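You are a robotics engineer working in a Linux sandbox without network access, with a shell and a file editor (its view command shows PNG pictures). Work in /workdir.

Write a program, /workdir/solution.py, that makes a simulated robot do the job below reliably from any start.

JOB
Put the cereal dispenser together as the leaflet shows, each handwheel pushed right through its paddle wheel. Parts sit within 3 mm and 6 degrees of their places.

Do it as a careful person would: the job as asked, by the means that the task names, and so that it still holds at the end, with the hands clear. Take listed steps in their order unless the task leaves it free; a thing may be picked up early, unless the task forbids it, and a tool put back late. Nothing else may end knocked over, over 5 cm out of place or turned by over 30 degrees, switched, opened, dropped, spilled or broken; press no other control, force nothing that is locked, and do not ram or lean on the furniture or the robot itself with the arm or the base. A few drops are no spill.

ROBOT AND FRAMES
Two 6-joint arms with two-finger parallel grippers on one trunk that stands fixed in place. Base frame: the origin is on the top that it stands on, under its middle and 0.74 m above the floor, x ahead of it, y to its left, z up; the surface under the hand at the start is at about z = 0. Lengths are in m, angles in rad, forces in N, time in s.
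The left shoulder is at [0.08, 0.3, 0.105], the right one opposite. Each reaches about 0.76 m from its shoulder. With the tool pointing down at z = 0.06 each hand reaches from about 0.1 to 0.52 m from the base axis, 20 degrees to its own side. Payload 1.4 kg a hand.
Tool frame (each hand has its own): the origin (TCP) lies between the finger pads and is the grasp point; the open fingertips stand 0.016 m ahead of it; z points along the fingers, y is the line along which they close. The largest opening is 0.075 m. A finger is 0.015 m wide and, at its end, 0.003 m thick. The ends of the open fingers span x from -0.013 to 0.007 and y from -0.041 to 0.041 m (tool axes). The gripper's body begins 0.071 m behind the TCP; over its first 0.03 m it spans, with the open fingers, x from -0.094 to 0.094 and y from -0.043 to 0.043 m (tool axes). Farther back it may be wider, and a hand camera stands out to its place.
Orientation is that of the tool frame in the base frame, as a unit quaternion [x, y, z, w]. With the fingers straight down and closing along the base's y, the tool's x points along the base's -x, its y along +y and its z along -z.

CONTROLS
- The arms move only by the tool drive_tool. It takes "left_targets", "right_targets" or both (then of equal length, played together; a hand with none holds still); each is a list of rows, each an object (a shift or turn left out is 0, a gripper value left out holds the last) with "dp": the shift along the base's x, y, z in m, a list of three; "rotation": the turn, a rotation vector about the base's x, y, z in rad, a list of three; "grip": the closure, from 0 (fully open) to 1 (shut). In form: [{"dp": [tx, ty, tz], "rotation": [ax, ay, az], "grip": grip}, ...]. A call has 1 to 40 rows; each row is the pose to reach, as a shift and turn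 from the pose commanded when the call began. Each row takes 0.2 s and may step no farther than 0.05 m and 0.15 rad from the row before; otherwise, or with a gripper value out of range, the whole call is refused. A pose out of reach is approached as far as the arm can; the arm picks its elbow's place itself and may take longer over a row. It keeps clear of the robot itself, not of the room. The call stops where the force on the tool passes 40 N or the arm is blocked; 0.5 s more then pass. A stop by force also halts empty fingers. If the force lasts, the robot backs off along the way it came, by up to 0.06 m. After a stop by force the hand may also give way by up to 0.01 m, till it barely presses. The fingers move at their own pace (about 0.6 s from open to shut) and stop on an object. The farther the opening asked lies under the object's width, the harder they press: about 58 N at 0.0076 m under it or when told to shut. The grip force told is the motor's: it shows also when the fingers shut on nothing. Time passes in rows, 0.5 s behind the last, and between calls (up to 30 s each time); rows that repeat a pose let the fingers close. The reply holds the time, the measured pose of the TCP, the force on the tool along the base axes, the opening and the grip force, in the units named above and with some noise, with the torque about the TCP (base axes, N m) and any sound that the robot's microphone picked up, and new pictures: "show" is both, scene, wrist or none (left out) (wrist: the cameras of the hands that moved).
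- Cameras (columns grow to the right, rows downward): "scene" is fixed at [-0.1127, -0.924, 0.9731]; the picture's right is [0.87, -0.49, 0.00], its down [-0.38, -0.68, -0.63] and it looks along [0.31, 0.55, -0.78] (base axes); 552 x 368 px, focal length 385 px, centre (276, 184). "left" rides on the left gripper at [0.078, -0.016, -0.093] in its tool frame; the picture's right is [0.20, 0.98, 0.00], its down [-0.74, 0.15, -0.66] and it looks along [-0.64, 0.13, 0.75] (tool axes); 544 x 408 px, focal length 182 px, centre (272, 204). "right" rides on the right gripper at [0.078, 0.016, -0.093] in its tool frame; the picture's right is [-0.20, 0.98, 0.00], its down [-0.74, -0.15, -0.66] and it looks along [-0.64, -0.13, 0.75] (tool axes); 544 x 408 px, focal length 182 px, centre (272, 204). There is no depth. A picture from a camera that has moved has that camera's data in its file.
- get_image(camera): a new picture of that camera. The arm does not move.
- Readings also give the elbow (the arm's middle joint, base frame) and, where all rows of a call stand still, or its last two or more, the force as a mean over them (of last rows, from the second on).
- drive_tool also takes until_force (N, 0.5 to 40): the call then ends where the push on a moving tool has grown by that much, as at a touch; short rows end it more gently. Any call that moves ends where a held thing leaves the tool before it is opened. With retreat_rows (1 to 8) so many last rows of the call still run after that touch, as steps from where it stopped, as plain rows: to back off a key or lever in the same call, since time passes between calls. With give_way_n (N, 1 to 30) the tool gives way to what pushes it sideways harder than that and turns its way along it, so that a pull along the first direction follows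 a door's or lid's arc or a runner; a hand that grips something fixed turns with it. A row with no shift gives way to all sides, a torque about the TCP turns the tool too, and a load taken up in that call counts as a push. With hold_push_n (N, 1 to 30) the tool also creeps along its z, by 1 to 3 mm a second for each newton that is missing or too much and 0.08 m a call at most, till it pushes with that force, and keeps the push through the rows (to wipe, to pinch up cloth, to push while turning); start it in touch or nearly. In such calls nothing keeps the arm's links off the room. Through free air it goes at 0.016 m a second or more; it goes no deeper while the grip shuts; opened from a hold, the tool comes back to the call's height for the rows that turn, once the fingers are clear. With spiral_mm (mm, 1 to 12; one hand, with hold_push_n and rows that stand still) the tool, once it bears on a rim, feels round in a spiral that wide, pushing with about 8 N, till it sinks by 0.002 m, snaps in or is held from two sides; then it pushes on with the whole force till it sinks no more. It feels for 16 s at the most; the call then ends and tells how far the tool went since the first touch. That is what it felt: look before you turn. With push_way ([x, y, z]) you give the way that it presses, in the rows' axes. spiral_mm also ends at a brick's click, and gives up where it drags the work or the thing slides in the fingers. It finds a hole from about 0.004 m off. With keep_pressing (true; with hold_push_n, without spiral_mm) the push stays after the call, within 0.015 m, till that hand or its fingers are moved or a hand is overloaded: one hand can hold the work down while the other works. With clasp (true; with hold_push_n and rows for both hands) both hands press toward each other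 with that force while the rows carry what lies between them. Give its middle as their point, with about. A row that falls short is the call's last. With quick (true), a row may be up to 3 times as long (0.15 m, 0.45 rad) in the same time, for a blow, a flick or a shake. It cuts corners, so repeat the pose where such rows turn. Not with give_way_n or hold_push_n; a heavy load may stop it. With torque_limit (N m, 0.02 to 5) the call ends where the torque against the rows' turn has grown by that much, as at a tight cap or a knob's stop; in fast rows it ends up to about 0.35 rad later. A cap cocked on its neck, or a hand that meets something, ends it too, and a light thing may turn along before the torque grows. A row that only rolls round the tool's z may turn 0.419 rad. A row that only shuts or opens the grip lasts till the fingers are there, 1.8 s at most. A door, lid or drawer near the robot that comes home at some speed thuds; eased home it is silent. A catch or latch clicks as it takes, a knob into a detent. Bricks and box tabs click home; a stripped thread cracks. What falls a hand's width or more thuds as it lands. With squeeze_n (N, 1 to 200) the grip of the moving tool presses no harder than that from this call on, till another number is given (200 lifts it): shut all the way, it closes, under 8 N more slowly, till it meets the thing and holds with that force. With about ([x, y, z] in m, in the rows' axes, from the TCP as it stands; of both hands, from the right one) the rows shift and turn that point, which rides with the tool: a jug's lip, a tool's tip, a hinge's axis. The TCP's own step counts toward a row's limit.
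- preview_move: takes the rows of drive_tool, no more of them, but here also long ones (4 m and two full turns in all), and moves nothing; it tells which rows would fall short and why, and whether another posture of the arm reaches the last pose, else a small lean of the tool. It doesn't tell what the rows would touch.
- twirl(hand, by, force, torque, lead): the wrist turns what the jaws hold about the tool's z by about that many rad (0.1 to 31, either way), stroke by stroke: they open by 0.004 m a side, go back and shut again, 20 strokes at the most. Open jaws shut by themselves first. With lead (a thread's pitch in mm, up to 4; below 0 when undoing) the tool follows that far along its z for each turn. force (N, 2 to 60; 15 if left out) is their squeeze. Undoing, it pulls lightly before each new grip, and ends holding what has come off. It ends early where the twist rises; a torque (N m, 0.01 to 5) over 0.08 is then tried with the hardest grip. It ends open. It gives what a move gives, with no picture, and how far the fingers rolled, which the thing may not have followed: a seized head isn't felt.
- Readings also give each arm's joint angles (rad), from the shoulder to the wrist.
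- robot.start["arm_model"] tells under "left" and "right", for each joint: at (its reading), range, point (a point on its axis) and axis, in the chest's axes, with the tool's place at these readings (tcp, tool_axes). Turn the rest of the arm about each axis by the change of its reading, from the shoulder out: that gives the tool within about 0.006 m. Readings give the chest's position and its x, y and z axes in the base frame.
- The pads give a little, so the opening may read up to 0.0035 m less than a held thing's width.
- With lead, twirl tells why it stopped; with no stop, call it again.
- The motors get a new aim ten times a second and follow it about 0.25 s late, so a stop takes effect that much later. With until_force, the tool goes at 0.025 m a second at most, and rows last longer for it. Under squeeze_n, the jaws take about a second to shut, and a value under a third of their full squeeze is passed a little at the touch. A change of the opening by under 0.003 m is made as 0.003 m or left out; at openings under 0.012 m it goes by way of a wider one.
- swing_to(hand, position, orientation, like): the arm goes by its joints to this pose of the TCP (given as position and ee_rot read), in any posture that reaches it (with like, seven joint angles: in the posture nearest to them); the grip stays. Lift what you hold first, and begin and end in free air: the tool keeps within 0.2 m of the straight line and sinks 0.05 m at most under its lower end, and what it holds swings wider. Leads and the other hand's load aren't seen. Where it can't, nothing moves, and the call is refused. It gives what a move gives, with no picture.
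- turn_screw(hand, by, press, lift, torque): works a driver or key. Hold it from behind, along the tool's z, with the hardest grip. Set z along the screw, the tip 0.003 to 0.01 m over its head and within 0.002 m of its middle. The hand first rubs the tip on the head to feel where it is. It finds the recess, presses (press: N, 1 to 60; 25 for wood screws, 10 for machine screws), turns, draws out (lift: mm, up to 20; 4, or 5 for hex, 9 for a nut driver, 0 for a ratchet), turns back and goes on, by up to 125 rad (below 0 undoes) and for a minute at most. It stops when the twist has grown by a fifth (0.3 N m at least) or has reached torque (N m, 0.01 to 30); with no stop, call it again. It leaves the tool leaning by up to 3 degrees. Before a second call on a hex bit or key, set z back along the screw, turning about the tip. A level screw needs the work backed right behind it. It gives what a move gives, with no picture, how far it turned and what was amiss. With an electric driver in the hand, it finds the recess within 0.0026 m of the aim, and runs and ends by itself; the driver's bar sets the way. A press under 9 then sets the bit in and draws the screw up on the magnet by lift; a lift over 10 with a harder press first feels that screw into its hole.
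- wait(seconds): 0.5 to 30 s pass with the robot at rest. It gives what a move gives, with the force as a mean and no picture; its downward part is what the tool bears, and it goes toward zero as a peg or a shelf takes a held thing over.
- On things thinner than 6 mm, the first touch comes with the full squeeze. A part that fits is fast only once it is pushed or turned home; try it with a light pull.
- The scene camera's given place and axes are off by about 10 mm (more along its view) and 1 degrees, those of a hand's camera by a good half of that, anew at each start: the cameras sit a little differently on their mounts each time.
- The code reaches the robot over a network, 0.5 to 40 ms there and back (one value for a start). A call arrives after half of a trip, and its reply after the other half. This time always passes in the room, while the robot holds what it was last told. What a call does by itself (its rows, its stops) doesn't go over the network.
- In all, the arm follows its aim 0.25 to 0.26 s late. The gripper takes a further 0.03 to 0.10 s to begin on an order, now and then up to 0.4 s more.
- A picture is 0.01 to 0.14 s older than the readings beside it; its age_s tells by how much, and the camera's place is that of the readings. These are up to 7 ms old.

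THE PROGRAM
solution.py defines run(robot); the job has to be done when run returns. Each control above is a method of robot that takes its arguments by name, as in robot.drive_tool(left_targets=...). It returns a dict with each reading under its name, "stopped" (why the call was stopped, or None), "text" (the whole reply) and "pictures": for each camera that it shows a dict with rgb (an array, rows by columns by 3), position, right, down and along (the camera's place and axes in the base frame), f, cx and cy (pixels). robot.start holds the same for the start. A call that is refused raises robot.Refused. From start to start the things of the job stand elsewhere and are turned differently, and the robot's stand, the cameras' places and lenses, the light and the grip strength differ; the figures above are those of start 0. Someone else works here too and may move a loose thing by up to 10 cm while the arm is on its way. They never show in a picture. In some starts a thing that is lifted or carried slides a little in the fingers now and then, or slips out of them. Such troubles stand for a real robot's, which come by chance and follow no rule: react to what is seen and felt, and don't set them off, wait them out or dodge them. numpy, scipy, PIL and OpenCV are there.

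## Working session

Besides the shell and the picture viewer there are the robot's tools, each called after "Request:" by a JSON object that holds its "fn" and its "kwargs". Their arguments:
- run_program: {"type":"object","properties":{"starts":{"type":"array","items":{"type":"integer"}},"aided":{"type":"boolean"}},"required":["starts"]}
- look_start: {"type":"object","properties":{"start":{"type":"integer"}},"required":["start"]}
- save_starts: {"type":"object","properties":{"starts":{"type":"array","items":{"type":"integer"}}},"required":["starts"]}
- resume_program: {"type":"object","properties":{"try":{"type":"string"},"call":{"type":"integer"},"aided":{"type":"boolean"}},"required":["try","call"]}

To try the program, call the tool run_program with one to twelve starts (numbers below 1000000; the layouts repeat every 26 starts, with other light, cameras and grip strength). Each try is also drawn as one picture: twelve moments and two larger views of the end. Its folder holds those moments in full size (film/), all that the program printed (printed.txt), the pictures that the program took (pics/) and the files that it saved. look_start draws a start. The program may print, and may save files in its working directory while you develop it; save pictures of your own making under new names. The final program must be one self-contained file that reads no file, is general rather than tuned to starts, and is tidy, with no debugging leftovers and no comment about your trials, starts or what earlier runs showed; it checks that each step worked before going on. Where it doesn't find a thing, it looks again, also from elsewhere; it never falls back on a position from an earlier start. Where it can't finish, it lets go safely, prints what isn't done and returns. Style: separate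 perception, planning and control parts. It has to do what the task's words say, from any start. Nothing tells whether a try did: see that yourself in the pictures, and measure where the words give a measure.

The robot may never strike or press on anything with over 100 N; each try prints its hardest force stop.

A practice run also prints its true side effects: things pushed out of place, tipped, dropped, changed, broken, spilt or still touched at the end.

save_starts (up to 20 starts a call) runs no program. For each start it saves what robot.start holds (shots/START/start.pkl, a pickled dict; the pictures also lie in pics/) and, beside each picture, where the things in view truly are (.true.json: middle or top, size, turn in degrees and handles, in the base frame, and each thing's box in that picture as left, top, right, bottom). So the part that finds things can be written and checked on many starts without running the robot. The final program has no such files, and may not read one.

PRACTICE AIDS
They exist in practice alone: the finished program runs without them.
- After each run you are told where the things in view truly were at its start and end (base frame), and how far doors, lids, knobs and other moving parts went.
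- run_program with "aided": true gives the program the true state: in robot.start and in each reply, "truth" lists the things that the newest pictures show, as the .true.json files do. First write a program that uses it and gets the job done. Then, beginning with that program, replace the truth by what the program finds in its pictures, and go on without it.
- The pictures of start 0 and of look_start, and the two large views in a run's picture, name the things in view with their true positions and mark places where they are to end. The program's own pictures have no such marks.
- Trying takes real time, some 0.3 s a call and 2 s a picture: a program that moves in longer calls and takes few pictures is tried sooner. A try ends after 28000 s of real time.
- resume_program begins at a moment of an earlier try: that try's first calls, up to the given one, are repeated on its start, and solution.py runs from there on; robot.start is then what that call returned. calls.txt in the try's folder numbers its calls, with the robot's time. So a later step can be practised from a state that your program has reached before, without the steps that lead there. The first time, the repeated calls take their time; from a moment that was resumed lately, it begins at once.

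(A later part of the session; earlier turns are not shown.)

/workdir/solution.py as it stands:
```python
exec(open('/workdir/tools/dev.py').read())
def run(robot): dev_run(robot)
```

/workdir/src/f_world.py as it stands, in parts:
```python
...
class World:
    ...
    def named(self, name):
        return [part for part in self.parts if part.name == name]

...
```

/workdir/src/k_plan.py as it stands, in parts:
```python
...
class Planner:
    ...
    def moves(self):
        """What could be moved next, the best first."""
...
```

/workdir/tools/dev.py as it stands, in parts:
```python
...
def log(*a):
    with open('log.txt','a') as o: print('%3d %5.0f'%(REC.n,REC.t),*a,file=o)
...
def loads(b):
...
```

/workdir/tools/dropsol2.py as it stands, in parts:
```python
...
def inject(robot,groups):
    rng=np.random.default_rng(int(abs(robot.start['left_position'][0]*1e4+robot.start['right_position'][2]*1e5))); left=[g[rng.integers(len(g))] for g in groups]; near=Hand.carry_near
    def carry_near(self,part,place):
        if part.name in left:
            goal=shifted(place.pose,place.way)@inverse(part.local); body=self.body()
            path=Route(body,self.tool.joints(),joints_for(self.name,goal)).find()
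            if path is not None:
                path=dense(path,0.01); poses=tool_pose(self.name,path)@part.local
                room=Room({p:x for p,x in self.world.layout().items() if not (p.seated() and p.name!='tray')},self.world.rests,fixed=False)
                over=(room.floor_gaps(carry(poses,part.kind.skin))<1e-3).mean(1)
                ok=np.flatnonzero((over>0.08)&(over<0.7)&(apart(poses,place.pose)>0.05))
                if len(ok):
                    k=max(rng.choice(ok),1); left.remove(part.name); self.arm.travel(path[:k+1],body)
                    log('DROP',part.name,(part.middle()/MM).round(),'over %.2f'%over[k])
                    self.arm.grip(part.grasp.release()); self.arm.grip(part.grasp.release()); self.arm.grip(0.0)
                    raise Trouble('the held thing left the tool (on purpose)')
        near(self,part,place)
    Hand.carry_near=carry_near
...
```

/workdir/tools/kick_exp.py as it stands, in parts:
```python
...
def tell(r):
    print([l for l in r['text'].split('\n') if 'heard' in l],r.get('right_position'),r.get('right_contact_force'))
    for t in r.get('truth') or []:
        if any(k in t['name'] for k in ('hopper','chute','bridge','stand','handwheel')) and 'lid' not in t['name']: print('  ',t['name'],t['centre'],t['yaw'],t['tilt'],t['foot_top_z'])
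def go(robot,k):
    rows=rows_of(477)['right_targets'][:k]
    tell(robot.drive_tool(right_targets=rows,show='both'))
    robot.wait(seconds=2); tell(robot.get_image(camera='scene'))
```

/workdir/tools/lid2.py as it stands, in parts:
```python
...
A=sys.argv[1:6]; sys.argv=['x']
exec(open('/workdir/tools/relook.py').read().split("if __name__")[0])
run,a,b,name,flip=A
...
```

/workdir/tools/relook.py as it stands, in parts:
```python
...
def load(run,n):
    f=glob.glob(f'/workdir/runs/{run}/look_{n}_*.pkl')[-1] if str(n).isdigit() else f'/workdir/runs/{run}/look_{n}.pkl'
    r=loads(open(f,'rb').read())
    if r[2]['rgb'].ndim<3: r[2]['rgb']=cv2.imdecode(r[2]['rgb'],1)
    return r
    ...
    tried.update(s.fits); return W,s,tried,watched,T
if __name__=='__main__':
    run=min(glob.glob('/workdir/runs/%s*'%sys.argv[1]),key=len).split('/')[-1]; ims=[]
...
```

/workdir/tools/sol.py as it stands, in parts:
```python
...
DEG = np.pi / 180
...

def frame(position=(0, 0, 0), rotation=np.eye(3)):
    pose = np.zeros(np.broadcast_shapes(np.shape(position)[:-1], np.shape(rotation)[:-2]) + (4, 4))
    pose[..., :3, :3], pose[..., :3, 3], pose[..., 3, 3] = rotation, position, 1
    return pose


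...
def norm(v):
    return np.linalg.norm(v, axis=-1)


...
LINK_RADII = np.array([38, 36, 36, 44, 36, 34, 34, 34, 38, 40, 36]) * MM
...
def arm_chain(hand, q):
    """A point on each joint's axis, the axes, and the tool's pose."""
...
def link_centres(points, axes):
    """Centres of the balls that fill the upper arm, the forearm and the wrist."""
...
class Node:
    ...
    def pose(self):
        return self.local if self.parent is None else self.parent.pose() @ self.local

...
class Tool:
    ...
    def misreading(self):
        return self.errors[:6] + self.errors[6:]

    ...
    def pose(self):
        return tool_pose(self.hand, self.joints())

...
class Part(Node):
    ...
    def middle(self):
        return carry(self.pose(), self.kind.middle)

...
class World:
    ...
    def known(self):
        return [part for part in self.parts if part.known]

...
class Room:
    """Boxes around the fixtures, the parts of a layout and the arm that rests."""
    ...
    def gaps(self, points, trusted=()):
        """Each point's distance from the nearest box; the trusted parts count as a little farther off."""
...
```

```bash
cd /workdir; export OMP_NUM_THREADS=1 OPENBLAS_NUM_THREADS=1; cat > /tmp/t.py <<'E'
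exec(open('/workdir/tools/relook.py').read().split("if __name__")[0])
np.set_printoptions(linewidth=200,precision=1,suppress=True)
f=open('/workdir/runs/100_start443/moves.pkl','rb')
M={}
try:
    while True:
        n,kw,r=pickle.load(f); M[n]=(kw,r)
except EOFError: pass
for n in (412,414,416,418,420,422,423):
    kw,r=M[n]; rows=kw['right_targets']
    print(n,len(rows),np.array(r['right_position'])*1000,np.array(r['right_joint angles'])/DEG,np.array(r['right_elbow'])*1000,r['right_contact_force'],r['text'][:100].replace('\n',' '))
    if n in (416,): 
        for row in rows: print('    ',np.array(row['dp'])*1000,np.array(row['rotation'])/DEG)
E
python3 /tmp/t.py | cut -c1-300; ls runs/100_start443/film; sed -n 10,78p src/k_plan.py
```

```text
412 15 [ 315.  -373.3  313.5] [ -7.9 -17.9   0.   81.9  80.   88.8 -70. ] [   0.1 -291.9  356. ] [0.9, 2.1, 4.1] t: 889.9 left_position: [0.1813, 0.5183, 0.2426] left_ee_rot: [-0.515, 0.823, 0.103, 0.218] left_con
414 31 [313.2 129.9 118.4] [ 66.1  23.    0.   87.3  29.8 118.7  36.6] [ 110.  -187.9  347.8] [0.3, 0.4, 2.7] t: 897.6 left_position: [0.1812, 0.5183, 0.2426] left_ee_rot: [-0.514, 0.823, 0.104, 0.219] left_con
416 15 [331.5 152.1 107.9] [ 67.5  28.4   0.   85.2  23.  126.3  36.2] [ 115.9 -166.   337. ] [-3.8, 3.4, 10.0] t: 901.3 left_position: [0.1812, 0.5182, 0.2426] left_ee_rot: [-0.514, 0.823, 0.104, 0.219] left_con
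     [ 6.2  5.  -6.1] [ 1.7 -1.1 -0.2]
     [ 12.3   5.2 -20.7] [ 0.  -1.8 -1.6]
     [ 17.6   4.2 -35.7] [-1.8 -2.4 -2.8]
     [ 21.4   2.6 -48.7] [-3.5 -3.  -3.7]
     [ 24.1   0.7 -59.2] [-4.9 -3.4 -4.4]
     [ 26.8  -0.8 -68.6] [-6.  -3.8 -5.1]
     [ 19.   -3.1 -76.1] [-8.6 -2.9 -5.4]
     [ 27.8  -4.5 -43.7] [-2.6 -3.9 -3.4]
     [ 18.6  -3.1 -77.4] [-8.8 -2.9 -5.4]
     [ 27.1  -4.3 -46.4] [-3.1 -3.8 -3.6]
     [ 19.3  -3.1 -74.7] [-8.3 -3.  -5.3]
     [ 26.4  -4.1 -49.2] [-3.6 -3.7 -3.7]
     [ 20.1  -3.1 -72.1] [-7.8 -3.  -5.1]
     [ 25.7  -3.9 -51.9] [-4.1 -3.6 -3.9]
     [ 23.2  -3.4 -61.4] [-5.8 -3.3 -4.5]
418 27 [359.3 124.   19.4] [ 64.3  39.    0.   85.3  22.9 129.9  37.6] [ 140.9 -131.8  309.9] [-0.3, 3.5, 5.6] t: 907.4 left_position: [0.1811, 0.5184, 0.2426] left_ee_rot: [-0.514, 0.823, 0.104, 0.219] left_con
420 24 [334.6 111.9  23.3] [ 65.7  36.3   0.   86.5  29.  127.7  37. ] [ 132.9 -138.9  317.9] [-1.5, -3.5, 2.0] t: 912.9 left_position: [0.181, 0.5184, 0.2427] left_ee_rot: [-0.514, 0.823, 0.104, 0.219] left_cont
422 22 [326.  106.5  23.4] [ 65.9  33.9   0.   90.1  27.3 125.9  35.4] [ 128.2 -147.1  324. ] [0.3, 0.2, 0.3] t: 918.0 left_position: [0.1809, 0.5184, 0.2427] left_ee_rot: [-0.515, 0.823, 0.105, 0.218] left_con
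423 28 [333.4 118.   20.8] [ 65.9  34.3   0.   92.   20.7 126.6  35.4] [ 129. -146.  323.] [0.2, 0.6, 0.2] t: 924.2 left_position: [0.1809, 0.5184, 0.2428] left_ee_rot: [-0.515, 0.823, 0.105, 0.218] left_con
00_0s.png
01_77s.png
02_161s.png
03_318s.png
04_519s.png
05_689s.png
06_866s.png
07_1127s.png
08_1348s.png
09_1417s.png
10_1483s.png
11_1516s.png
class Place:
    """A pose for a part, with the way along which it comes out and the parts that it sits on or in."""

    def __init__(self, pose, way=LIFT, supports=()):
        self.pose, self.way, self.supports = pose, way, tuple(supports)


class Hold:
    """A way for a hand to hold a part at a place. The empty hand comes and goes by the shift back."""

    def __init__(self, hand, grasp, place, tool, back, cost):
        self.hand, self.grasp, self.place, self.tool, self.back, self.cost = hand, grasp, place, tool, back, cost


def reaches(world, hand, kind, place, grasps, taking):
    """The tool poses of each grasp's variants at a place (or a stack of them), and how awkward each is."""
    slants = kind.slants_at(place.pose) if taking and not place.supports else np.zeros(1)
    tips = at(z=14) @ turned(rot_x(slants)) @ at(z=-14)
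    variants = kind.symmetries[:, None] @ np.array([g.pose for g in grasps])[:, None, None] @ tips
    tools = place.pose[..., None, None, None, :, :] @ variants
    q, lifted = (joints_for(hand, pose) for pose in (tools, shifted(tools, place.way)))
    spare = np.minimum(world.tools[hand].spare(q), world.tools[hand].spare(lifted))
    costs = (np.array([g.cost for g in grasps])[:, None, None] + np.abs(slants) / (8 * DEG)
             + 2 * ramp(spare, 0.25, LEAST_ROOM) ** 2 + 0.6 * (q[..., 4] - np.pi / 2) ** 2 + 0.05 * q[..., 5] ** 2)
    for failed, gravity in world.setbacks:
        unlike = (apart(tools, failed.tool) / 0.03) ** 2 + (angle_between(tools, failed.tool) / (20 * DEG)) ** 2
        costs += (failed.hand == hand) * gravity * np.exp(-unlike)
    costs[(spare < LEAST_ROOM * min(grasps[0].margins, world.caution)) | (tools[..., 2, 2] > -0.2)] = np.inf
    return tools.reshape(tools.shape[:-4] + (-1, 4, 4)), costs.reshape(costs.shape[:-2] + (-1,))


def holds(world, hand, part, place, room, grasps, taking):
    """The best hold for each of the grasps that the hand can use at a place. The room has the part there."""
    found = {}
    if not grasps:
        return found
    tools, costs = reaches(world, hand, part.kind, place, grasps, taking)
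    openings = np.array([g.opening if taking else g.release() for g in grasps])
    top = carry(place.pose, part.kind.skin)[:, 2].max()
    for opening in set(openings):
        which, variant = np.nonzero(np.isfinite(costs) & (openings == opening)[:, None])
        if not len(which):
            continue
        tool, body = tools[which, variant], Body(world.tools[hand], room, opening)
        rise = np.maximum(top - carry(tool, [[0, 0, 0.016]])[:, :, 2], 0) + 0.012
        lengthwise, hooked = rise * tool[:, :3, 2] / np.minimum(tool[:, 2:3, 2], -0.5), np.abs(tool[:, 2:3, 1]) > 0.5
        backs = [np.where(hooked, lengthwise, rise * UP), lengthwise]
        if part.kind.tipped(place.pose):
            backs.append(0 * rise + 0.04 * place.pose[:3, 2] + 0.015 * UP)
        for back in backs:
            q = joints_for(hand, np.stack([shifted(tool, shift) for shift in (0, back / 2, back, place.way / 2, place.way)]))
            gap = body.clearance(q.reshape(-1, 6), (part,) + place.supports).reshape(5, -1).min(0)
            spare = body.spare(q[2])
            total = costs[which, variant] + 3 * ramp(gap, 0.012, LEAST_GAP) ** 2 + ramp(spare, 0.15, 0.03)
            for k in np.flatnonzero((gap > LEAST_GAP * min(grasps[0].margins, world.caution)) & (spare > 0.03)):
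                grasp = grasps[which[k]]
                if grasp not in found or total[k] < found[grasp].cost:
                    found[grasp] = Hold(hand, grasp, place, tool[k], back[k], total[k])
    return found


# ======================================================================================
# Planning: the leaflet's steps, and what to move next
# ======================================================================================

GENTLY, FIRMLY = ((2.2, 2.5), (3.4, 2.5), (4.6, 2.5)), ((2, 4), (3.5, 5))
SHAFT_AIMS = np.array([(0, 0, 1), (2.2, 0, 1), (-2.2, 0, 1), (0, 0, 3), (4, 0, 1.5), (-4, 0, 1.5), (0, 0, -1.2)]) * MM
PUSH_OPENING, RUN_UP, STAND_OFF = 9 * MM, 14 * MM, 36 * MM
```

```bash
cd /workdir; export OMP_NUM_THREADS=1 OPENBLAS_NUM_THREADS=1; cat tools/dev.py | head -80 | cut -c1-220; ls -d runs/09*_start* runs/100_* | wc -l; grep -n "link_centres\|LINK_RADII\|arm_balls" src/*.py | cut -c1-160
```

```text
"""Dev harness: exec'd by solution.py. Logs calls, pictures and checkpoints."""
import os
os.environ['OMP_NUM_THREADS']='1'; os.environ['OPENBLAS_NUM_THREADS']='1'
import sys,pickle,time,json,io,types,copy
sys.path.insert(0,'/workdir/tools')
exec(open('/workdir/tools/dbg.py').read())
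import sol
class Rec:
    def __init__(s,robot,n=0): s.r=robot; s.n=n; s.start=robot.start; s.Refused=robot.Refused; s.truth={}; s.T=None; s.t=0; s.last=None
    def __getattr__(s,k):
        if k.startswith('__'): raise AttributeError(k)
        f=getattr(s.r,k)
        def g(**kw):
            r=f(**kw); s.n+=1; s.t=r.get('t',s.t); s.last=r
            if r.get('truth') and r.get('pictures'): s.T=r['truth']
            if k=='drive_tool':
                with open('moves.pkl','ab') as o: pickle.dump((s.n,kw,{a:b for a,b in r.items() if a not in('pictures','truth')}),o)
                if r['stopped'] or 'short' in r['text'] or 'sound' in r['text'].lower(): log('  TEXT',r['stopped'],' | '.join([l for l in r['text'].split('\n') if not l.startswith(('left_','right_','chest','t:','truth','
            return r
        return g
REC=None
World.caution=1.0; Part.sightings=Part.credit=Part.holes_seen=Part.times_moved=0; Part.fallen=Part.belied=Part.suspect=False; Part.home=property(lambda s:s.__dict__.get('home',s.local),lambda s,v:s.__dict__.__setitem__('
def log(*a):
    with open('log.txt','a') as o: print('%3d %5.0f'%(REC.n,REC.t),*a,file=o)
class P(pickle.Pickler):
    def persistent_id(s,o):
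        if isinstance(o,Rec): return 'robot'
        if isinstance(o,Kind): return 'kind:'+KN[id(o)]
KN={}
KINDS={}
def kinds():
    if not KINDS:
        KINDS.update({'stand':stand_kind(),'tray':tray_kind(),'bridge':bridge_kind(),'chute':chute_kind(),'paddle wheel':paddle_kind(),'hopper':hopper_kind()})
        for c in('orange','green'): KINDS[c+' handwheel']=handwheel_kind(c); KINDS[c+' lid']=lid_kind(c)
    return KINDS
class U(pickle.Unpickler):
    def persistent_load(s,p): return REC if p=='robot' else kinds()[p[5:]]
def dumps(o,world):
    KN.update({id(p.kind):p.name for p in world.parts}); b=io.BytesIO(); P(b).dump(o); return b.getvalue()
def loads(b):
    o=U(io.BytesIO(b)).load()
    if isinstance(o,tuple): o[0].__dict__.setdefault('bare_spots',[])
    w=o[0] if isinstance(o,tuple) else o.world; w.__dict__.setdefault('casts',{c:0.0 for c in w.cameras})
    if isinstance(o,Job):
        o.world.setbacks=[x if isinstance(x,tuple) else (x,1.8) for x in o.world.__dict__.get('setbacks',[])]
        if hasattr(o,'arms'):
            o.hands={}
            for n,a in o.__dict__.pop('arms').items():
                h=o.hands[n]=Hand.__new__(Hand); h.__dict__.update(world=o.world,eyes=o.eyes,name=n,arm=a,tool=a.tool,gripped=None); a.__dict__.setdefault('vigour',np.ones(6))
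        o.__dict__.setdefault('shaken',[]); o.__dict__.setdefault('impasses',0)
        if o.planner:
            o.world.__dict__.setdefault('bare_spots',[])
            for a,b in zip(o.planner.seats,leaflet_seats(o.world)): a.__dict__.update({k:v for k,v in b.__dict__.items() if k not in("part","support") and not(k=='sound' and hasattr(a,k))})
    return o
def checkpoint(job,tag=''):
    for h in job.hands.values(): h.arm.reply={k:v for k,v in h.arm.reply.items() if k!='pictures'}
    v=job.eyes.views; job.eyes.views={}
    open('cp_%d.pkl'%REC.n,'wb').write(dumps(job,job.world)); log('CHECKPOINT',tag); job.eyes.views=v
def short(p): return ''.join(w[:2] for w in p.name.split())
def true_of(p,W):
    T=getattr(REC,'T',None)
    if not T: return None
    REC.truth.update({t['name']:t for t in T if 'stand' in t['name']}); st=REC.truth.get('dispenser stand'); c=[t for t in T if TN.get(t['name'])==p.name]
    if not c or not st: return None
    S=frame((*st['centre'][:2],0),rot_z(st['yaw']*DEG)); m=carry(inverse(W.named('stand')[0].pose()),p.middle())
    t=min(c,key=lambda t:norm(carry(inverse(S),np.array(t['centre']))-m))
    return carry(inverse(S),np.array(t['centre'])),t,st,m
def truth(p,W):
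    r=true_of(p,W)
    if r is None: return ''
    x,t,st,m=r
    return 'T %s yaw %d tilt %d z %s bel %s st %s'%((x/MM).round(1),t['yaw']-st['yaw'],t['tilt'],t['foot_top_z'],((m-x)/MM).round(0),st['centre'][:2])
def wrap(cls,name,after=None,before=None):
    f=getattr(cls,name)
    def g(self,*a,**k):
        if before: before(self,*a,**k)
        r=f(self,*a,**k)
        if after: after(self,r,*a,**k)
        return r
    setattr(cls,name,g)
60
src/c_arm.py:23:LINK_RADII = np.array([38, 36, 36, 44, 36, 34, 34, 34, 38, 40, 36]) * MM
src/c_arm.py:88:def link_centres(points, axes):
src/c_arm.py:99:def arm_balls(hand, q, opening):
src/c_arm.py:102:    centres = np.concatenate([carry(tool, gripper[:, :3]), link_centres(points, axes)], -2)
src/c_arm.py:103:    return centres, np.r_[gripper[:, 3], LINK_RADII]
src/g_sight.py:51:            centres, radii = arm_balls(hand, tool.joints(), tool.opening)
src/g_sight.py:52:            balls += list(np.c_[centres, radii + 9 * MM][-len(LINK_RADII) if hand == self.name else 0:])
src/j_room.py:12:OWN_RADII = np.r_[0.047, LINK_RADII[:5] - 4 * MM]
src/j_room.py:61:        hand, own = carry(tool, self.balls[:, :3]), np.concatenate([points[:, 1:2], link_centres(points, axes)[:, :5]], 1)
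src/j_room.py:73:                self.room.gaps(link_centres(points, axes)) - LINK_RADII, self.own_gaps(q)]
src/j_room.py:86:    boxes = [(frame(centre), 3 * [radius / MM + 45 - 15 * (k < 3)]) for k, (centre, radius) in enumerate(zip(link_centres(points, axes), LINK_R
```

```bash
cd /workdir; export OMP_NUM_THREADS=1 OPENBLAS_NUM_THREADS=1; cat > tools/fore.py <<'E'
exec(open('/workdir/tools/dev.py').read())
np.set_printoptions(linewidth=200,precision=1,suppress=True)
out=[]
for d in sorted(glob.glob('/workdir/runs/*_start*')):
    if not os.path.exists(d+'/moves.pkl') or int(d.split('/')[-1][:3])<int(sys.argv[1]): continue
    cps=sorted(int(f.split('_')[-1][:-4]) for f in glob.glob(d+'/cp_*.pkl'))
    if not cps: continue
    f=open(d+'/moves.pkl','rb'); M=[]
    try:
        while True: M.append(pickle.load(f))
    except EOFError: pass
    for a,b in zip(cps,cps[1:]+[10**6]):
        try: job=loads(open(f'{d}/cp_{a}.pkl','rb').read())
        except Exception as e: continue
        W=job.world
        lay={p:p.pose() for p in W.known()}
        lay={p:v for p,v in lay.items() if p.middle()[2]>0.1}
        if not lay: continue
        R=Room(lay,[],False); best=None
        for n,kw,r in M:
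            if not a<n<=b: continue
            h='left' if 'left_targets' in kw else 'right'
            q=np.delete(np.array(r[h+'_joint angles']),2)+W.tools[h].misreading()
            pts,ax,tool=arm_chain(h,q)
            line=pts[2]+np.linspace(0,1,21)[:,None]*(pts[3]-pts[2])
            g=R.gaps(line); old=(R.gaps(link_centres(pts,ax))-LINK_RADII)[:11].min()
            if best is None or g.min()<best[0]: best=(g.min(),g.argmin()/20,old,d.split('/')[-1],n,h,r[h+'_contact_force'])
        if best: out.append(best)
out.sort(key=lambda b:b[0])
print(len(out))
for b in out[:40]: print('%.0f at %.2f old %.0f'%(b[0]*1000,b[1],b[2]*1000),*b[3:])
E
time python3 tools/fore.py 70
```

```text
1566
24 at 0.45 old 8 086_start387 505 right [-1.1, -2.9, -0.6]
30 at 0.35 old 19 092_start398 415 right [0.5, 0.0, 0.2]
30 at 0.30 old 21 070_start346 438 right [-1.3, -3.3, -1.5]
33 at 0.55 old 9 086_start393 429 right [-0.4, -1.8, 0.0]
34 at 0.55 old 6 100_start443 418 right [-0.3, 3.5, 5.6]
37 at 0.60 old 6 098_start427 418 right [0.5, 1.6, -1.4]
37 at 0.25 old 6 096_start419 850 right [1.8, -0.5, -0.9]
37 at 0.50 old 15 096_start419 799 right [-0.9, 0.4, -0.2]
38 at 0.35 old 24 083_start371 439 right [-0.5, -0.6, -0.6]
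38 at 0.55 old 12 071_start356 433 right [0.0, 1.4, -0.6]
38 at 0.50 old 21 096_start419 659 right [2.5, -0.1, 0.0]
38 at 0.50 old 21 096_start419 696 right [2.7, -0.4, 0.0]
40 at 0.35 old 18 096_start419 686 right [1.2, -0.2, -0.7]
41 at 0.40 old 22 100_start440 421 right [-0.7, -4.8, -0.4]
41 at 0.30 old 20 096_start419 677 right [2.1, 0.7, 0.2]
42 at 0.40 old 23 086_start388 455 right [0.3, -0.5, -2.2]
42 at 0.60 old 11 070_start339 584 right [0.5, -0.9, 0.2]
42 at 0.30 old 20 096_start419 828 right [1.1, -1.2, 0.0]
42 at 0.60 old 9 086_start391 451 right [-0.9, -2.4, 0.4]
45 at 0.55 old 21 096_start419 720 right [0.1, -0.3, -0.8]
46 at 0.50 old 26 096_start419 915 right [1.1, 0.7, -0.7]
46 at 0.70 old 14 071_start349 589 right [1.3, 2.5, -0.8]
47 at 0.65 old 17 096_start419 600 right [1.5, -0.6, -1.0]
47 at 0.75 old 18 096_start423 496 right [-0.6, -0.1, -2.8]
47 at 0.60 old 17 094_start408 448 right [-0.3, 0.2, -0.6]
47 at 0.60 old 18 100_start439 558 right [0.2, 0.7, -1.6]
48 at 0.15 old 17 096_start419 789 right [-0.2, -0.2, -0.7]
48 at 0.15 old 18 096_start419 860 right [2.6, 0.9, 0.0]
48 at 0.65 old 16 083_start382 421 right [-1.0, -1.2, -1.0]
49 at 0.50 old 28 096_start419 893 right [1.6, -0.4, -0.3]
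49 at 0.70 old 17 083_start375 445 right [-0.4, -0.3, -2.1]
50 at 0.65 old 22 096_start419 650 right [2.2, -1.1, -0.1]
50 at 0.50 old 26 096_start419 805 right [-2.5, 1.0, -0.7]
50 at 0.50 old 30 096_start419 886 right [0.9, -1.0, -1.6]
51 at 0.40 old 35 092_start402 389 right [1.7, 0.4, 0.3]
51 at 0.75 old 20 098_start436 468 right [-0.2, 0.4, -1.5]
51 at 0.05 old 10 096_start419 713 right [-0.5, -0.8, -0.5]
52 at 0.50 old 30 096_start419 739 right [1.6, -0.6, 0.1]
52 at 0.60 old 21 098_start434 434 right [-2.3, -2.5, -0.7]
52 at 0.55 old 30 096_start419 878 right [-0.6, 0.8, 0.1]
real	0m22.464s
user	0m18.498s
sys	0m1.093s
```

```bash
cd /workdir; export OMP_NUM_THREADS=1 OPENBLAS_NUM_THREADS=1; cat src/n_handle.py
```

```text
# ======================================================================================
# Control: taking a part, putting it in its place and checking that it is there
# ======================================================================================

PRESS = 2.5 * MM


class Hand:
    """One arm, guided by the eyes."""

    def __init__(self, robot, world, eyes, name):
        self.world, self.eyes, self.name = world, eyes, name
        self.arm, self.tool = Arm(robot, world, name), world.tools[name]
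        self.gripped = None

    def look(self, watched=()):
        return self.eyes.look(self.name, watched)

    def body(self, opening=0.0):
        return present_body(self.world, self.name, opening)

    def go(self, goal, grip=None, settle=False, short=0.0):
        """Goes to a tool pose, or stops that far short of it. Tells whether there was a way to go."""
        body = self.body(grip or 0.0)
        path = Route(body, self.tool.joints(), joints_for(self.name, goal)).find()
        if path is None:
            raise Trouble(f"the {self.name} arm finds no clear way")
        path = dense(path, 0.01)
        count = np.flatnonzero(apart(tool_pose(self.name, path), goal) >= short).max(initial=0)
        if count:
            self.arm.travel(path[:count + 1], body, grip, settle)
        return count > 0

    def park(self):
        if np.abs(self.tool.joints() - PARKED[self.name]).max() > 8 * DEG:
            self.go(tool_pose(self.name, PARKED[self.name]))

    def rise(self):
        """Goes straight up from the start, over everything that stands on the table."""
        start = self.tool.pose()
        outward = unit((start[:3, 3] - arm_root(self.name)) * [1, 1, 0])
        pitched = rot_exp(np.cross(outward, UP) * 22 * DEG) @ start[:3, :3]
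        poses = np.array([start, shifted(start, 0.015 * UP), frame(start[:3, 3] + 0.1 * UP - 0.04 * outward, pitched)])
        self.arm.travel(joints_for(self.name, poses), self.body())

    def withdraw(self, shift):
        self.arm.glide([shifted(self.tool.pose(), shift)], step=5 * MM, tail=3, free=False)

    def confirm(self, part, expected):
        """Makes sure that a part still lies where the plan has it. Tells whether it showed."""
        sight = self.look([part])
        if part.misses or not part.known:
            raise Change(f"the {part.name} is not where it was")
        part.relabel(part.pose(), expected)
        if apart(part.pose(), expected) > 0.012 or angle_between(part.pose(), expected) > 10 * DEG:
            raise Change(f"the {part.name} has moved")
        return part in sight.fits

    def approach(self, part, hold):
        """Brings the open hand over a part, with a look from a safe distance on the way."""
        relative = inverse(hold.place.pose) @ hold.tool
        hover = lambda: shifted(part.pose() @ relative, hold.back)
        shown = self.go(hover(), hold.grasp.opening, short=0.08) and self.confirm(part, hold.place.pose)
        self.go(hover(), hold.grasp.opening, settle=True)
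        for _ in range(3):
            if not (self.confirm(part, hold.place.pose) or shown):
                raise Trouble(f"the {part.name} does not show from above")
            if apart(self.tool.pose(), hover()) < 6 * MM:
                break
            self.arm.glide([hover()])
        return hover(), part.pose() @ relative

    def close_on(self, part, hover, target, grasp):
        self.arm.glide([hover, target], step=5 * MM)
        if apart(self.tool.pose(), target) > 1.5 * MM:
            self.arm.glide([target])
        self.arm.grip(0.0)
        if abs(self.tool.opening + 1.2 * MM - grasp.width) > 4 * MM or self.tool.opening < 0.4 * grasp.width:
            raise Trouble(f"the fingers did not close on the {part.name} as they should")

    def take(self, part, hold):
        hover, target = self.approach(part, hold)
        try:
            self.close_on(part, hover, target, hold.grasp)
        except Trouble:
            self.arm.relax()
            self.arm.grip(hold.grasp.opening)
            self.withdraw(hover[:3, 3] - self.tool.pose()[:3, 3])
            raise
        variants = part.kind.symmetries @ hold.grasp.pose
        actual = inverse(part.pose()) @ self.tool.pose()
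        nominal = variants[np.argmin(angle_between(variants, actual) + 10 * apart(variants, actual))]
        grasp = nudged(nominal, offset(nominal, actual) * [1, 0, 1, 0, 1, 0])
        part.put(self.tool, inverse(grasp), spread((2, 0.7, 2), (1.5, 3, 1.5)))
        part.grasp, self.gripped = hold.grasp, self.tool.opening
        self.withdraw(hold.place.way)
        self.watch_held(part)

    def watch_held(self, part, others=()):
        """Sees how a part sits in the fingers now, and whether some others have moved. Tells what showed."""
        part.loosen(spread((0.5, 0.2, 0.5), (0.3, 0.6, 0.3)))
        sight = self.look([part, *others])
        if part.misses == 1:
            sight = self.look([part, *others])
        if self.is_empty():
            raise Change(f"the {part.name} has slipped out of the fingers")
        return sight.fits

    def is_empty(self):
        return self.tool.opening < max(self.gripped - 5 * MM, 0.4 * self.gripped)

    def carry_near(self, part, place):
        """Carries a part toward its place, and makes sure from a safe distance that nothing has moved there."""
        supports = [(support, support.pose()) for support in place.supports]
        if self.go(shifted(place.pose, place.way) @ inverse(part.local), short=0.11):
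            self.eyes.look("scene")
            self.watch_held(part, place.supports[-1:])
        if any(not support.known or apart(support.pose(), pose) > 0.015 for support, pose in supports):
            raise Change("the stand has moved")

    def vantage(self, part, seat):
        """A tool pose near the front of a seat from which its supports show past the held part, and whether they will."""
        front, body = seat.pose_at(norm(seat.way)) @ inverse(part.local), self.body()
        draws = np.random.default_rng(0).uniform(-1, 1, (2, 120, 3))
        tilts = Rotation.from_rotvec(draws[0] * np.linspace(-0.3, 0.55, 120).clip(0)[:, None]).as_matrix()
        poses = frame(front[:3, 3] + draws[1] * [0.065, 0.065, 0.02] + 0.035 * UP, tilts @ front[:3, :3])
        q = joints_for(self.name, poses)
        poses = poses[(body.spare(q) > 0.1) & (body.clearance(q) > 0.02)]
        shown = np.array([self.eyes.would_show(self.name, pose, seat.place().supports).sum() for pose in poses])
        for k in np.argsort(1500 * apart(poses, front) + 200 * angle_between(poses, front) - 80 * np.sqrt(np.minimum(shown, 200) / 30)):
            if Route(body, *joints_for(self.name, np.array([poses[k], front]))).is_straight(0.01):
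                return poses[k], shown[k] > 60
        return front, False

    def align(self, part, seat):
        """Brings a held part right in front of its seat, looking and correcting in turn, and asking less each time."""
        for slack in np.geomspace(1, 3.5, 14) * MM:
            ready = seat.depth + 0.02 * part.kind.radius + 2 * slack
            self.arm.glide([seat.pose_at(ready) @ inverse(part.local)])
            across, along = seat.misfit(ready)
            if across < slack and abs(along) < 2 * slack:
                self.watch_held(part)
                if part.misses > 1:
                    raise Trouble(f"it does not show how the {part.name} sits in the fingers")
                across, along = seat.misfit(ready)
                if across < 1.2 * slack and abs(along) < 3 * slack:
                    return
        raise Trouble(f"the {part.name} does not come in line with its place")

    def feel(self, part, seat, aside, gap, feels, snug):
        """Moves a held part on till that gap is left, feeling round where it bears on a rim."""
        target = lambda beyond: shifted(seat.pose_at(gap or -beyond), aside * (gap > 0))
        self.arm.glide([target(PRESS) @ inverse(part.local)], step=2 * MM, tail=5, free=False)
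        for inner, (outer, beyond) in zip([1 * MM, *feels[:, 0]], feels):
            if seat.misfit(gap)[1] < snug:
                break
            self.arm.sweep(seat.spiral(target(beyond), inner, outer) @ inverse(part.local))

    def press(self, part, seat, aside, gap, feels, snug, enough):
        """Feels a held part in till that gap is left. Tells if it got there."""
        self.feel(part, seat, aside, gap, feels, snug)
        self.watch_held(part)
        return seat.misfit(gap)[1] < enough

    def feed(self, part, seat, aside, gap):
        """Feels a shaft into its chute till that gap is left. Tells the gap that is left, and how far the chute has tipped."""
        self.feel(part, seat, aside, gap, seat.feels, seat.snug)
        seat.support.part.tip(CHUTE_HEEL)
        self.watch_held(part)
        return seat.misfit(0.0)[1], seat.support.part.settle()

    def thread(self, part, seat):
        """Feeds a shaft in a little at a time, as a miss would push the chute over, and then most of the way home."""
        aside, gap = seat.next_aim(), seat.depth
        while gap > seat.depth - 8 * MM:
            before, (gap, tilt) = gap, self.feed(part, seat, aside, gap - 7 * MM)
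            if gap > before - 1.6 * MM or tilt > 4 * DEG or seat.upset():
                return False
        return self.feed(part, seat, aside, 0.0)[0] < seat.slack and not seat.upset()

    def nest(self, part, seat):
        """Sets a part between low rails: its far corner first, well inside, then against the rails, the held wall last."""
        half, hand = np.abs(part.kind.skin).max(0)[:2] / MM, inverse(part.local)[:2, 3] / MM
        sides, held = np.where(hand < 0, 1, -1), np.abs(hand) > 0.8 * half
        corner = at(*sides * half)
        for outward, height, rise in ((-4 - held, 11, 8), (-4 - held, -1.5, 8), (4.5, -1, 8), (4, -1, 5 * held), (1 + 2.5 * held, -1, -4 * held)):
            slopes = sides * rise / (2 * half)
            tipped = corner @ at(*sides * outward, height, rot_x(-slopes[1]) @ rot_y(slopes[0])) @ inverse(corner)
            self.arm.glide([seat.pose() @ tipped @ inverse(part.local)], step=2 * MM, tail=2, free=False)
        self.watch_held(part)
        across, along = seat.misfit(0.0)
        return along < seat.snug or (along < seat.slack and across < seat.snug)

    def engage(self, part, seat):
        """Takes a part from right in front of its seat into it."""
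        if seat.railed or seat.sideways:
            return (self.nest if seat.railed else self.thread)(part, seat)
        aside = seat.next_aim() + seat.lead * self.tool.pose()[:3, 2] * [1, 1, 0]
        past_rim, home = seat.stages()
        if not (self.press(part, seat, aside, *past_rim) and self.press(part, seat, aside, *home)):
            return False
        across, along = seat.misfit(0.0)
        return (along < seat.snug + 1 * MM and across < 4.5 * MM) or self.press(part, seat, aside, *home)

    def insert(self, part, seat):
        front, supports = lambda: seat.pose_at(norm(seat.way)) @ inverse(part.local), seat.place().supports
        vantage, in_sight = self.vantage(part, seat)
        self.go(vantage)
        if not any(seen.seated() or seen in supports for seen in self.watch_held(part, supports[-1:])) and in_sight:
            raise Trouble(f"the place for the {part.name} does not show")
        self.go(front(), settle=True)
        for _ in range(len(SHAFT_AIMS) if seat.sideways else 4):
            self.align(part, seat)
            if seat.upset():
                break
            if self.engage(part, seat):
                return
            self.withdraw((seat.depth + 3 * MM - seat.misfit(0.0)[1]) * seat.direction())
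        seat.support.part.suspect = seat.upset() or not self.world.bears(seat.support.part)
        self.arm.glide([front()], tail=3)
        raise Trouble(f"the {part.name} does not go in")

    def centre(self, part, seat):
        """Draws the parts under a seated one back to the middle of their play, from where the handwheels pushed them."""
        if seat.shallow and not seat.railed:
            middle = shifted(seat.pose_at(-1 * MM), -seat.off_centre())
            self.arm.glide([middle @ at(y=-1.0) @ inverse(part.local)], tail=6, free=False)

    def set_down(self, part, place):
        tool = lambda shift: shifted(place.pose, shift) @ inverse(part.local)
        self.go(tool(place.way), settle=True)
        self.watch_held(part)
        for beyond in (1.5 * MM, 7 * MM):
            self.arm.glide([tool(-beyond * UP)], step=3 * MM, tail=4, free=False)
            if (part.pose() - place.pose)[2, 3] < 6 * MM:
                return
        self.withdraw(place.way)
        raise Trouble(f"the {part.name} does not come down on the table")

    def slide(self, part, place):
        """Draws a heavy part over the table."""
        start = part.kind.level(part.pose())
        count = int(max(apart(start, place.pose), part.kind.radius * angle_between(start, place.pose)) / 0.01) + 1
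        self.arm.haul([blend(start, place.pose, k / count) @ inverse(start) @ self.tool.pose() for k in range(1, count + 1)])
        part.loosen(spread((3, 1, 3), (2, 6, 2)))
        self.watch_held(part)

    def let_go(self, part, seat):
        self.arm.relax()
        self.arm.grip(part.grasp.release())
        if seat:
            part.sit(seat.support.part, seat.local, seat.play)
        else:
            part.lay(part.kind.level(part.pose()), 5, 4)

    def push_home(self, seat, holding, beyond):
        """Pushes with the fingers on a handwheel's knob, leaning as in that tool pose and aiming that far beyond its seat."""
        touch = touching(self.name, seat, holding)
        clear, pushed = (shifted(touch, gap * seat.direction()) for gap in (RUN_UP + max(seat.misfit(0.0)[1], 0), -beyond))
        self.arm.glide([clear], tail=4)
        self.arm.grip(PUSH_OPENING)
        self.arm.glide([pushed], step=2.5 * MM, tail=5, free=False)
        self.arm.glide([clear], tail=2, free=False)
        seat.part.sit(seat.support.part, seat.local, seat.play)

    def push_again(self, seat, touch):
        """Comes back to a seated handwheel and pushes it while it stands out; lightly at first, to keep its chute centred."""
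        relative = inverse(seat.pose()) @ touch
        self.go(shifted(touch, STAND_OFF * seat.direction()), PUSH_OPENING, settle=True)
        for beyond, enough in np.array([(-1.5, 2.3), (1, 2.8), (4, 3.2)]) * MM:
            seat.part.loosen(spread((0, 3, 0), 0))
            shown = seat.part in self.look([seat.part]).fits
            chute_out = np.clip(seat.off_centre() @ seat.direction(), 0, 1.5 * MM)
            if shown and seat.misfit(0.0)[1] + chute_out < enough:
                break
            self.push_home(seat, seat.pose() @ relative, beyond + chute_out)
            self.withdraw((STAND_OFF - RUN_UP) * seat.direction())

    def nudge(self, seat, path):
        """Pushes a seated part about with the fingertips, along a path in its axes. Tells whether it then showed."""
        self.go(seat.pose() @ path[0], PUSH_OPENING, settle=True)
        self.look([seat.part])
        for poses in np.split(path[1:], [2, 4]):
            self.arm.glide(seat.pose() @ poses, step=5 * MM, tail=4, free=False)
        seat.part.sit(seat.support.part, seat.local, seat.play)
        return seat.part in self.look([seat.part]).fits

    def put(self, part, hold, seat):
        """Brings a held part to its place and lets go. Tells whether it then showed."""
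        if seat:
            self.carry_near(part, hold.place)
            self.insert(part, seat)
            self.centre(part, seat)
        elif hold.place.way.any():
            self.carry_near(part, hold.place)
            self.set_down(part, hold.place)
        else:
            self.slide(part, hold.place)
        left = seat and max(seat.misfit(0.0)[1] - 5 * MM, 0)
        self.let_go(part, seat)
        if seat and seat.sideways:
            self.push_home(seat, self.tool.pose(), 8 * MM - left)
            self.arm.grip(part.grasp.release())
        self.withdraw(hold.back)
        return part in self.look([part]).fits
```

```bash
cd /workdir; export OMP_NUM_THREADS=1 OPENBLAS_NUM_THREADS=1; cat > tools/gauge.py <<'E'
exec(open('/workdir/tools/dev.py').read())
import re
np.set_printoptions(linewidth=200,precision=1,suppress=True)
out=[]
for d in sorted(glob.glob('/workdir/runs/*_start*')):
    if not os.path.exists(d+'/log.txt') or int(d.split('/')[-1][:3])<int(sys.argv[1]): continue
    L=[l for l in open(d+'/log.txt') if 'DONE hopper' in l and ' st [' in l]
    if not L: continue
    n=int(L[-1].split()[0]); st=np.array(eval(L[-1].split(' st ')[-1]))
    try: job=loads(open(f'{d}/cp_{n}.pkl','rb').read())
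    except Exception: continue
    W=job.world; e=(W.named('stand')[0].pose()[:2,3]-st)*1000
    out.append((norm(e),e,d.split('/')[-1],W.tools['right'].misreading()/DEG))
E=np.array([o[1] for o in out]); print(len(E),E.mean(0),E.std(0))
out.sort(key=lambda o:-o[0])
for o in out[:12]: print('%.0f'%o[0],*o[1:])
print(np.percentile([o[0] for o in out],[50,80,90,95]))
M=np.array([o[3] for o in out]); print(M.mean(0),M.std(0))
print(np.corrcoef(np.c_[E,M].T)[:2].round(2))
E
python3 tools/gauge.py 70; sed -n 1,140p src/f_world.py
```

```text
99 [2.  0.4] [7.2 6. ]
20 [-16.2 -12.2] 092_start405 [-1.8  0.   0.5  3.9  2.  -3.5]
20 [-15.6 -12. ] 098_start431 [-1.7  0.1  0.5  3.9  1.8 -3.7]
19 [-14.7 -12.1] 083_start379 [-1.8  0.4  0.2  4.4  1.9 -3.5]
18 [-13.9 -11. ] 071_start353 [-1.3  0.1  0.3  4.3  2.  -3.6]
17 [14.4  9.9] 086_start391 [ 1.5  0.2 -0.9 -3.9 -1.8  0.7]
17 [14.1  9.3] 100_start443 [ 1.2  0.1 -1.4 -3.8 -1.7  0.9]
17 [13.5  9.8] 096_start417 [ 1.4  0.  -0.9 -3.8 -1.8  0.9]
16 [12.7  9.2] 070_start339 [ 1.3 -0.  -1.  -3.8 -1.7  1. ]
16 [-15.   -4.6] 092_start400 [ 0.1  0.1  0.5  3.7  2.8 -0.5]
14 [-13.4  -4.8] 070_start348 [ 0.2  0.1  0.3  3.8  2.9 -0.5]
14 [ 8.8 11.1] 083_start375 [ 2.2 -0.2 -0.5 -2.7 -0.8 -1. ]
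14 [10.2  9.8] 092_start401 [ 2.1 -0.2 -0.5 -2.6 -0.6 -1.1]
[ 7.7 12.  14.2 16.9]
[ 0.1  0.2 -0.4  0.2 -0.1 -0.1] [1.2 0.3 0.4 1.9 1.3 2. ]
[[ 1.   0.7  0.  -0.1 -0.  -0.  -0.   0. ]
 [ 0.7  1.  -0.   0.1  0.   0.1 -0.  -0. ]]


# ======================================================================================
# Perception: what is believed about the arms, the cameras and the parts (a Kalman filter)
# ======================================================================================

class Belief:
    """The joint covariance of the errors of everything that is estimated."""

    def __init__(self):
        self.covariance, self.members = np.zeros((0, 0)), []

    def enrol(self, member, deviations):
        start = len(self.covariance)
        self.covariance = np.pad(self.covariance, (0, len(deviations)))
        self.members.append(member)
        slots = slice(start, len(self.covariance))
        self.covariance[slots, slots] = np.diag(deviations ** 2)
        return slots

    def change(self, slots, mapping, added):
        self.covariance[slots] = mapping @ self.covariance[slots]
        self.covariance[:, slots] = self.covariance[:, slots] @ mapping.T
        self.covariance[slots, slots] += added

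    def doubt(self, twists, floor):
        return twists @ self.covariance @ twists.T + np.diag(floor ** 2)

    def learn(self, twists, fit, floor):
        weights, pull = fit.likelihood()
        gain = self.covariance @ twists.T @ np.linalg.inv(np.eye(6) + weights @ self.doubt(twists, floor))
        self.covariance -= gain @ weights @ twists @ self.covariance
        self.covariance = (self.covariance + self.covariance.T) / 2
        change = gain @ pull
        for member in self.members:
            member.correct(change[member.slots])


class Node:
    """A pose that is estimated relative to its parent, or to the robot's base if it has none."""

    def __init__(self, belief, parent, local, deviations):
        self.belief, self.parent, self.local = belief, parent, local
        self.slots = belief.enrol(self, deviations)

    def pose(self):
        return self.local if self.parent is None else self.parent.pose() @ self.local

    def twists(self):
        """The twist of this pose, in its own axes, for each of the belief's errors."""
        if self.parent is None:
            out = np.zeros((6, len(self.belief.covariance)))
        else:
            out = adjoint(inverse(self.local)) @ self.parent.twists()
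        out[:, self.slots] += np.eye(6)
        return out

    def correct(self, change):
        self.local = nudged(self.local, change)

    def looseness(self, deviations):
        """The covariance of a doubt given in the parent's axes; what a tool holds turns about the fingers."""
        back = inverse(self.local)
        root = adjoint(back if isinstance(self.parent, Tool) else turned(back[:3, :3])) * deviations
        return root @ root.T

    def loosen(self, deviations, kept=1.0):
        self.belief.change(self.slots, kept * np.eye(6), self.looseness(deviations))

    def put(self, parent, local, deviations):
        self.parent, self.local = parent, local
        self.loosen(deviations, kept=0.0)


class Tool:
    """Where a tool truly is: its joints read wrong by a fixed part and by one that changes with posture."""

    FIXED = np.array([1.5, 1.5, 1.5, 1.8, 1.8, 2.5]) * DEG
    CHANGING = np.array([0.2, 0.3, 0.3, 0.35, 0.35, 0.35]) * DEG

    def __init__(self, belief, hand, q, opening):
        self.belief, self.hand, self.q, self.opening = belief, hand, q, opening
        self.errors = np.zeros(12)
        self.slots = belief.enrol(self, np.r_[self.FIXED, self.CHANGING])

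    def misreading(self):
        return self.errors[:6] + self.errors[6:]

    def joints(self):
        return self.q + self.misreading()

    def pose(self):
        return tool_pose(self.hand, self.joints())

    def spare(self, q):
        """The joints' room in a true posture; their stops go by the readings."""
        return joint_room(q - self.misreading())

    def twists(self):
        out = np.zeros((6, len(self.belief.covariance)))
        out[:, self.slots] = np.tile(jacobian(self.hand, self.joints(), self.pose()), 2)
        return out

    def correct(self, change):
        self.errors += change

    def moved(self, q, opening):
        kept = np.exp(-min(0.02, 4 * norm(q - self.q)) - norm(q - self.q) / 1.2)
        self.errors[6:] *= kept
        changing = slice(self.slots.start + 6, self.slots.stop)
        self.belief.change(changing, kept * np.eye(6), np.diag(self.CHANGING ** 2 * (1 - kept ** 2)))
        self.q, self.opening = q, opening


class Part(Node):
    """A part of the dispenser. Its parent is the tool that holds it or the part that it sits on."""

    def __init__(self, belief, name, kind):
        super().__init__(belief, None, at(), np.zeros(6))
        self.name, self.kind, self.known = name, kind, False
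        self.misses = self.sightings = self.credit = self.holes_seen = self.times_moved = 0
        self.grasp = self.home = None
        self.fallen = self.belied = self.suspect = False

    def held(self):
        return isinstance(self.parent, Tool)

    def seated(self):
        return isinstance(self.parent, Part)

    def middle(self):
        return carry(self.pose(), self.kind.middle)

    def lay(self, pose, shift, turn, propped=False):
        """Believes the part to lie on the table, or propped up by something, within that many millimetres and degrees."""
        self.put(None, pose, spread((shift, shift, 7), (6, 6, turn)) if propped else spread((shift, shift, 0.3), (0.3, 0.3, turn)))
        self.known, self.misses = True, 0

    def sit(self, support, home, play):
        """Believes the part to sit in its place on another one, which may have shifted a little as it went in."""
```

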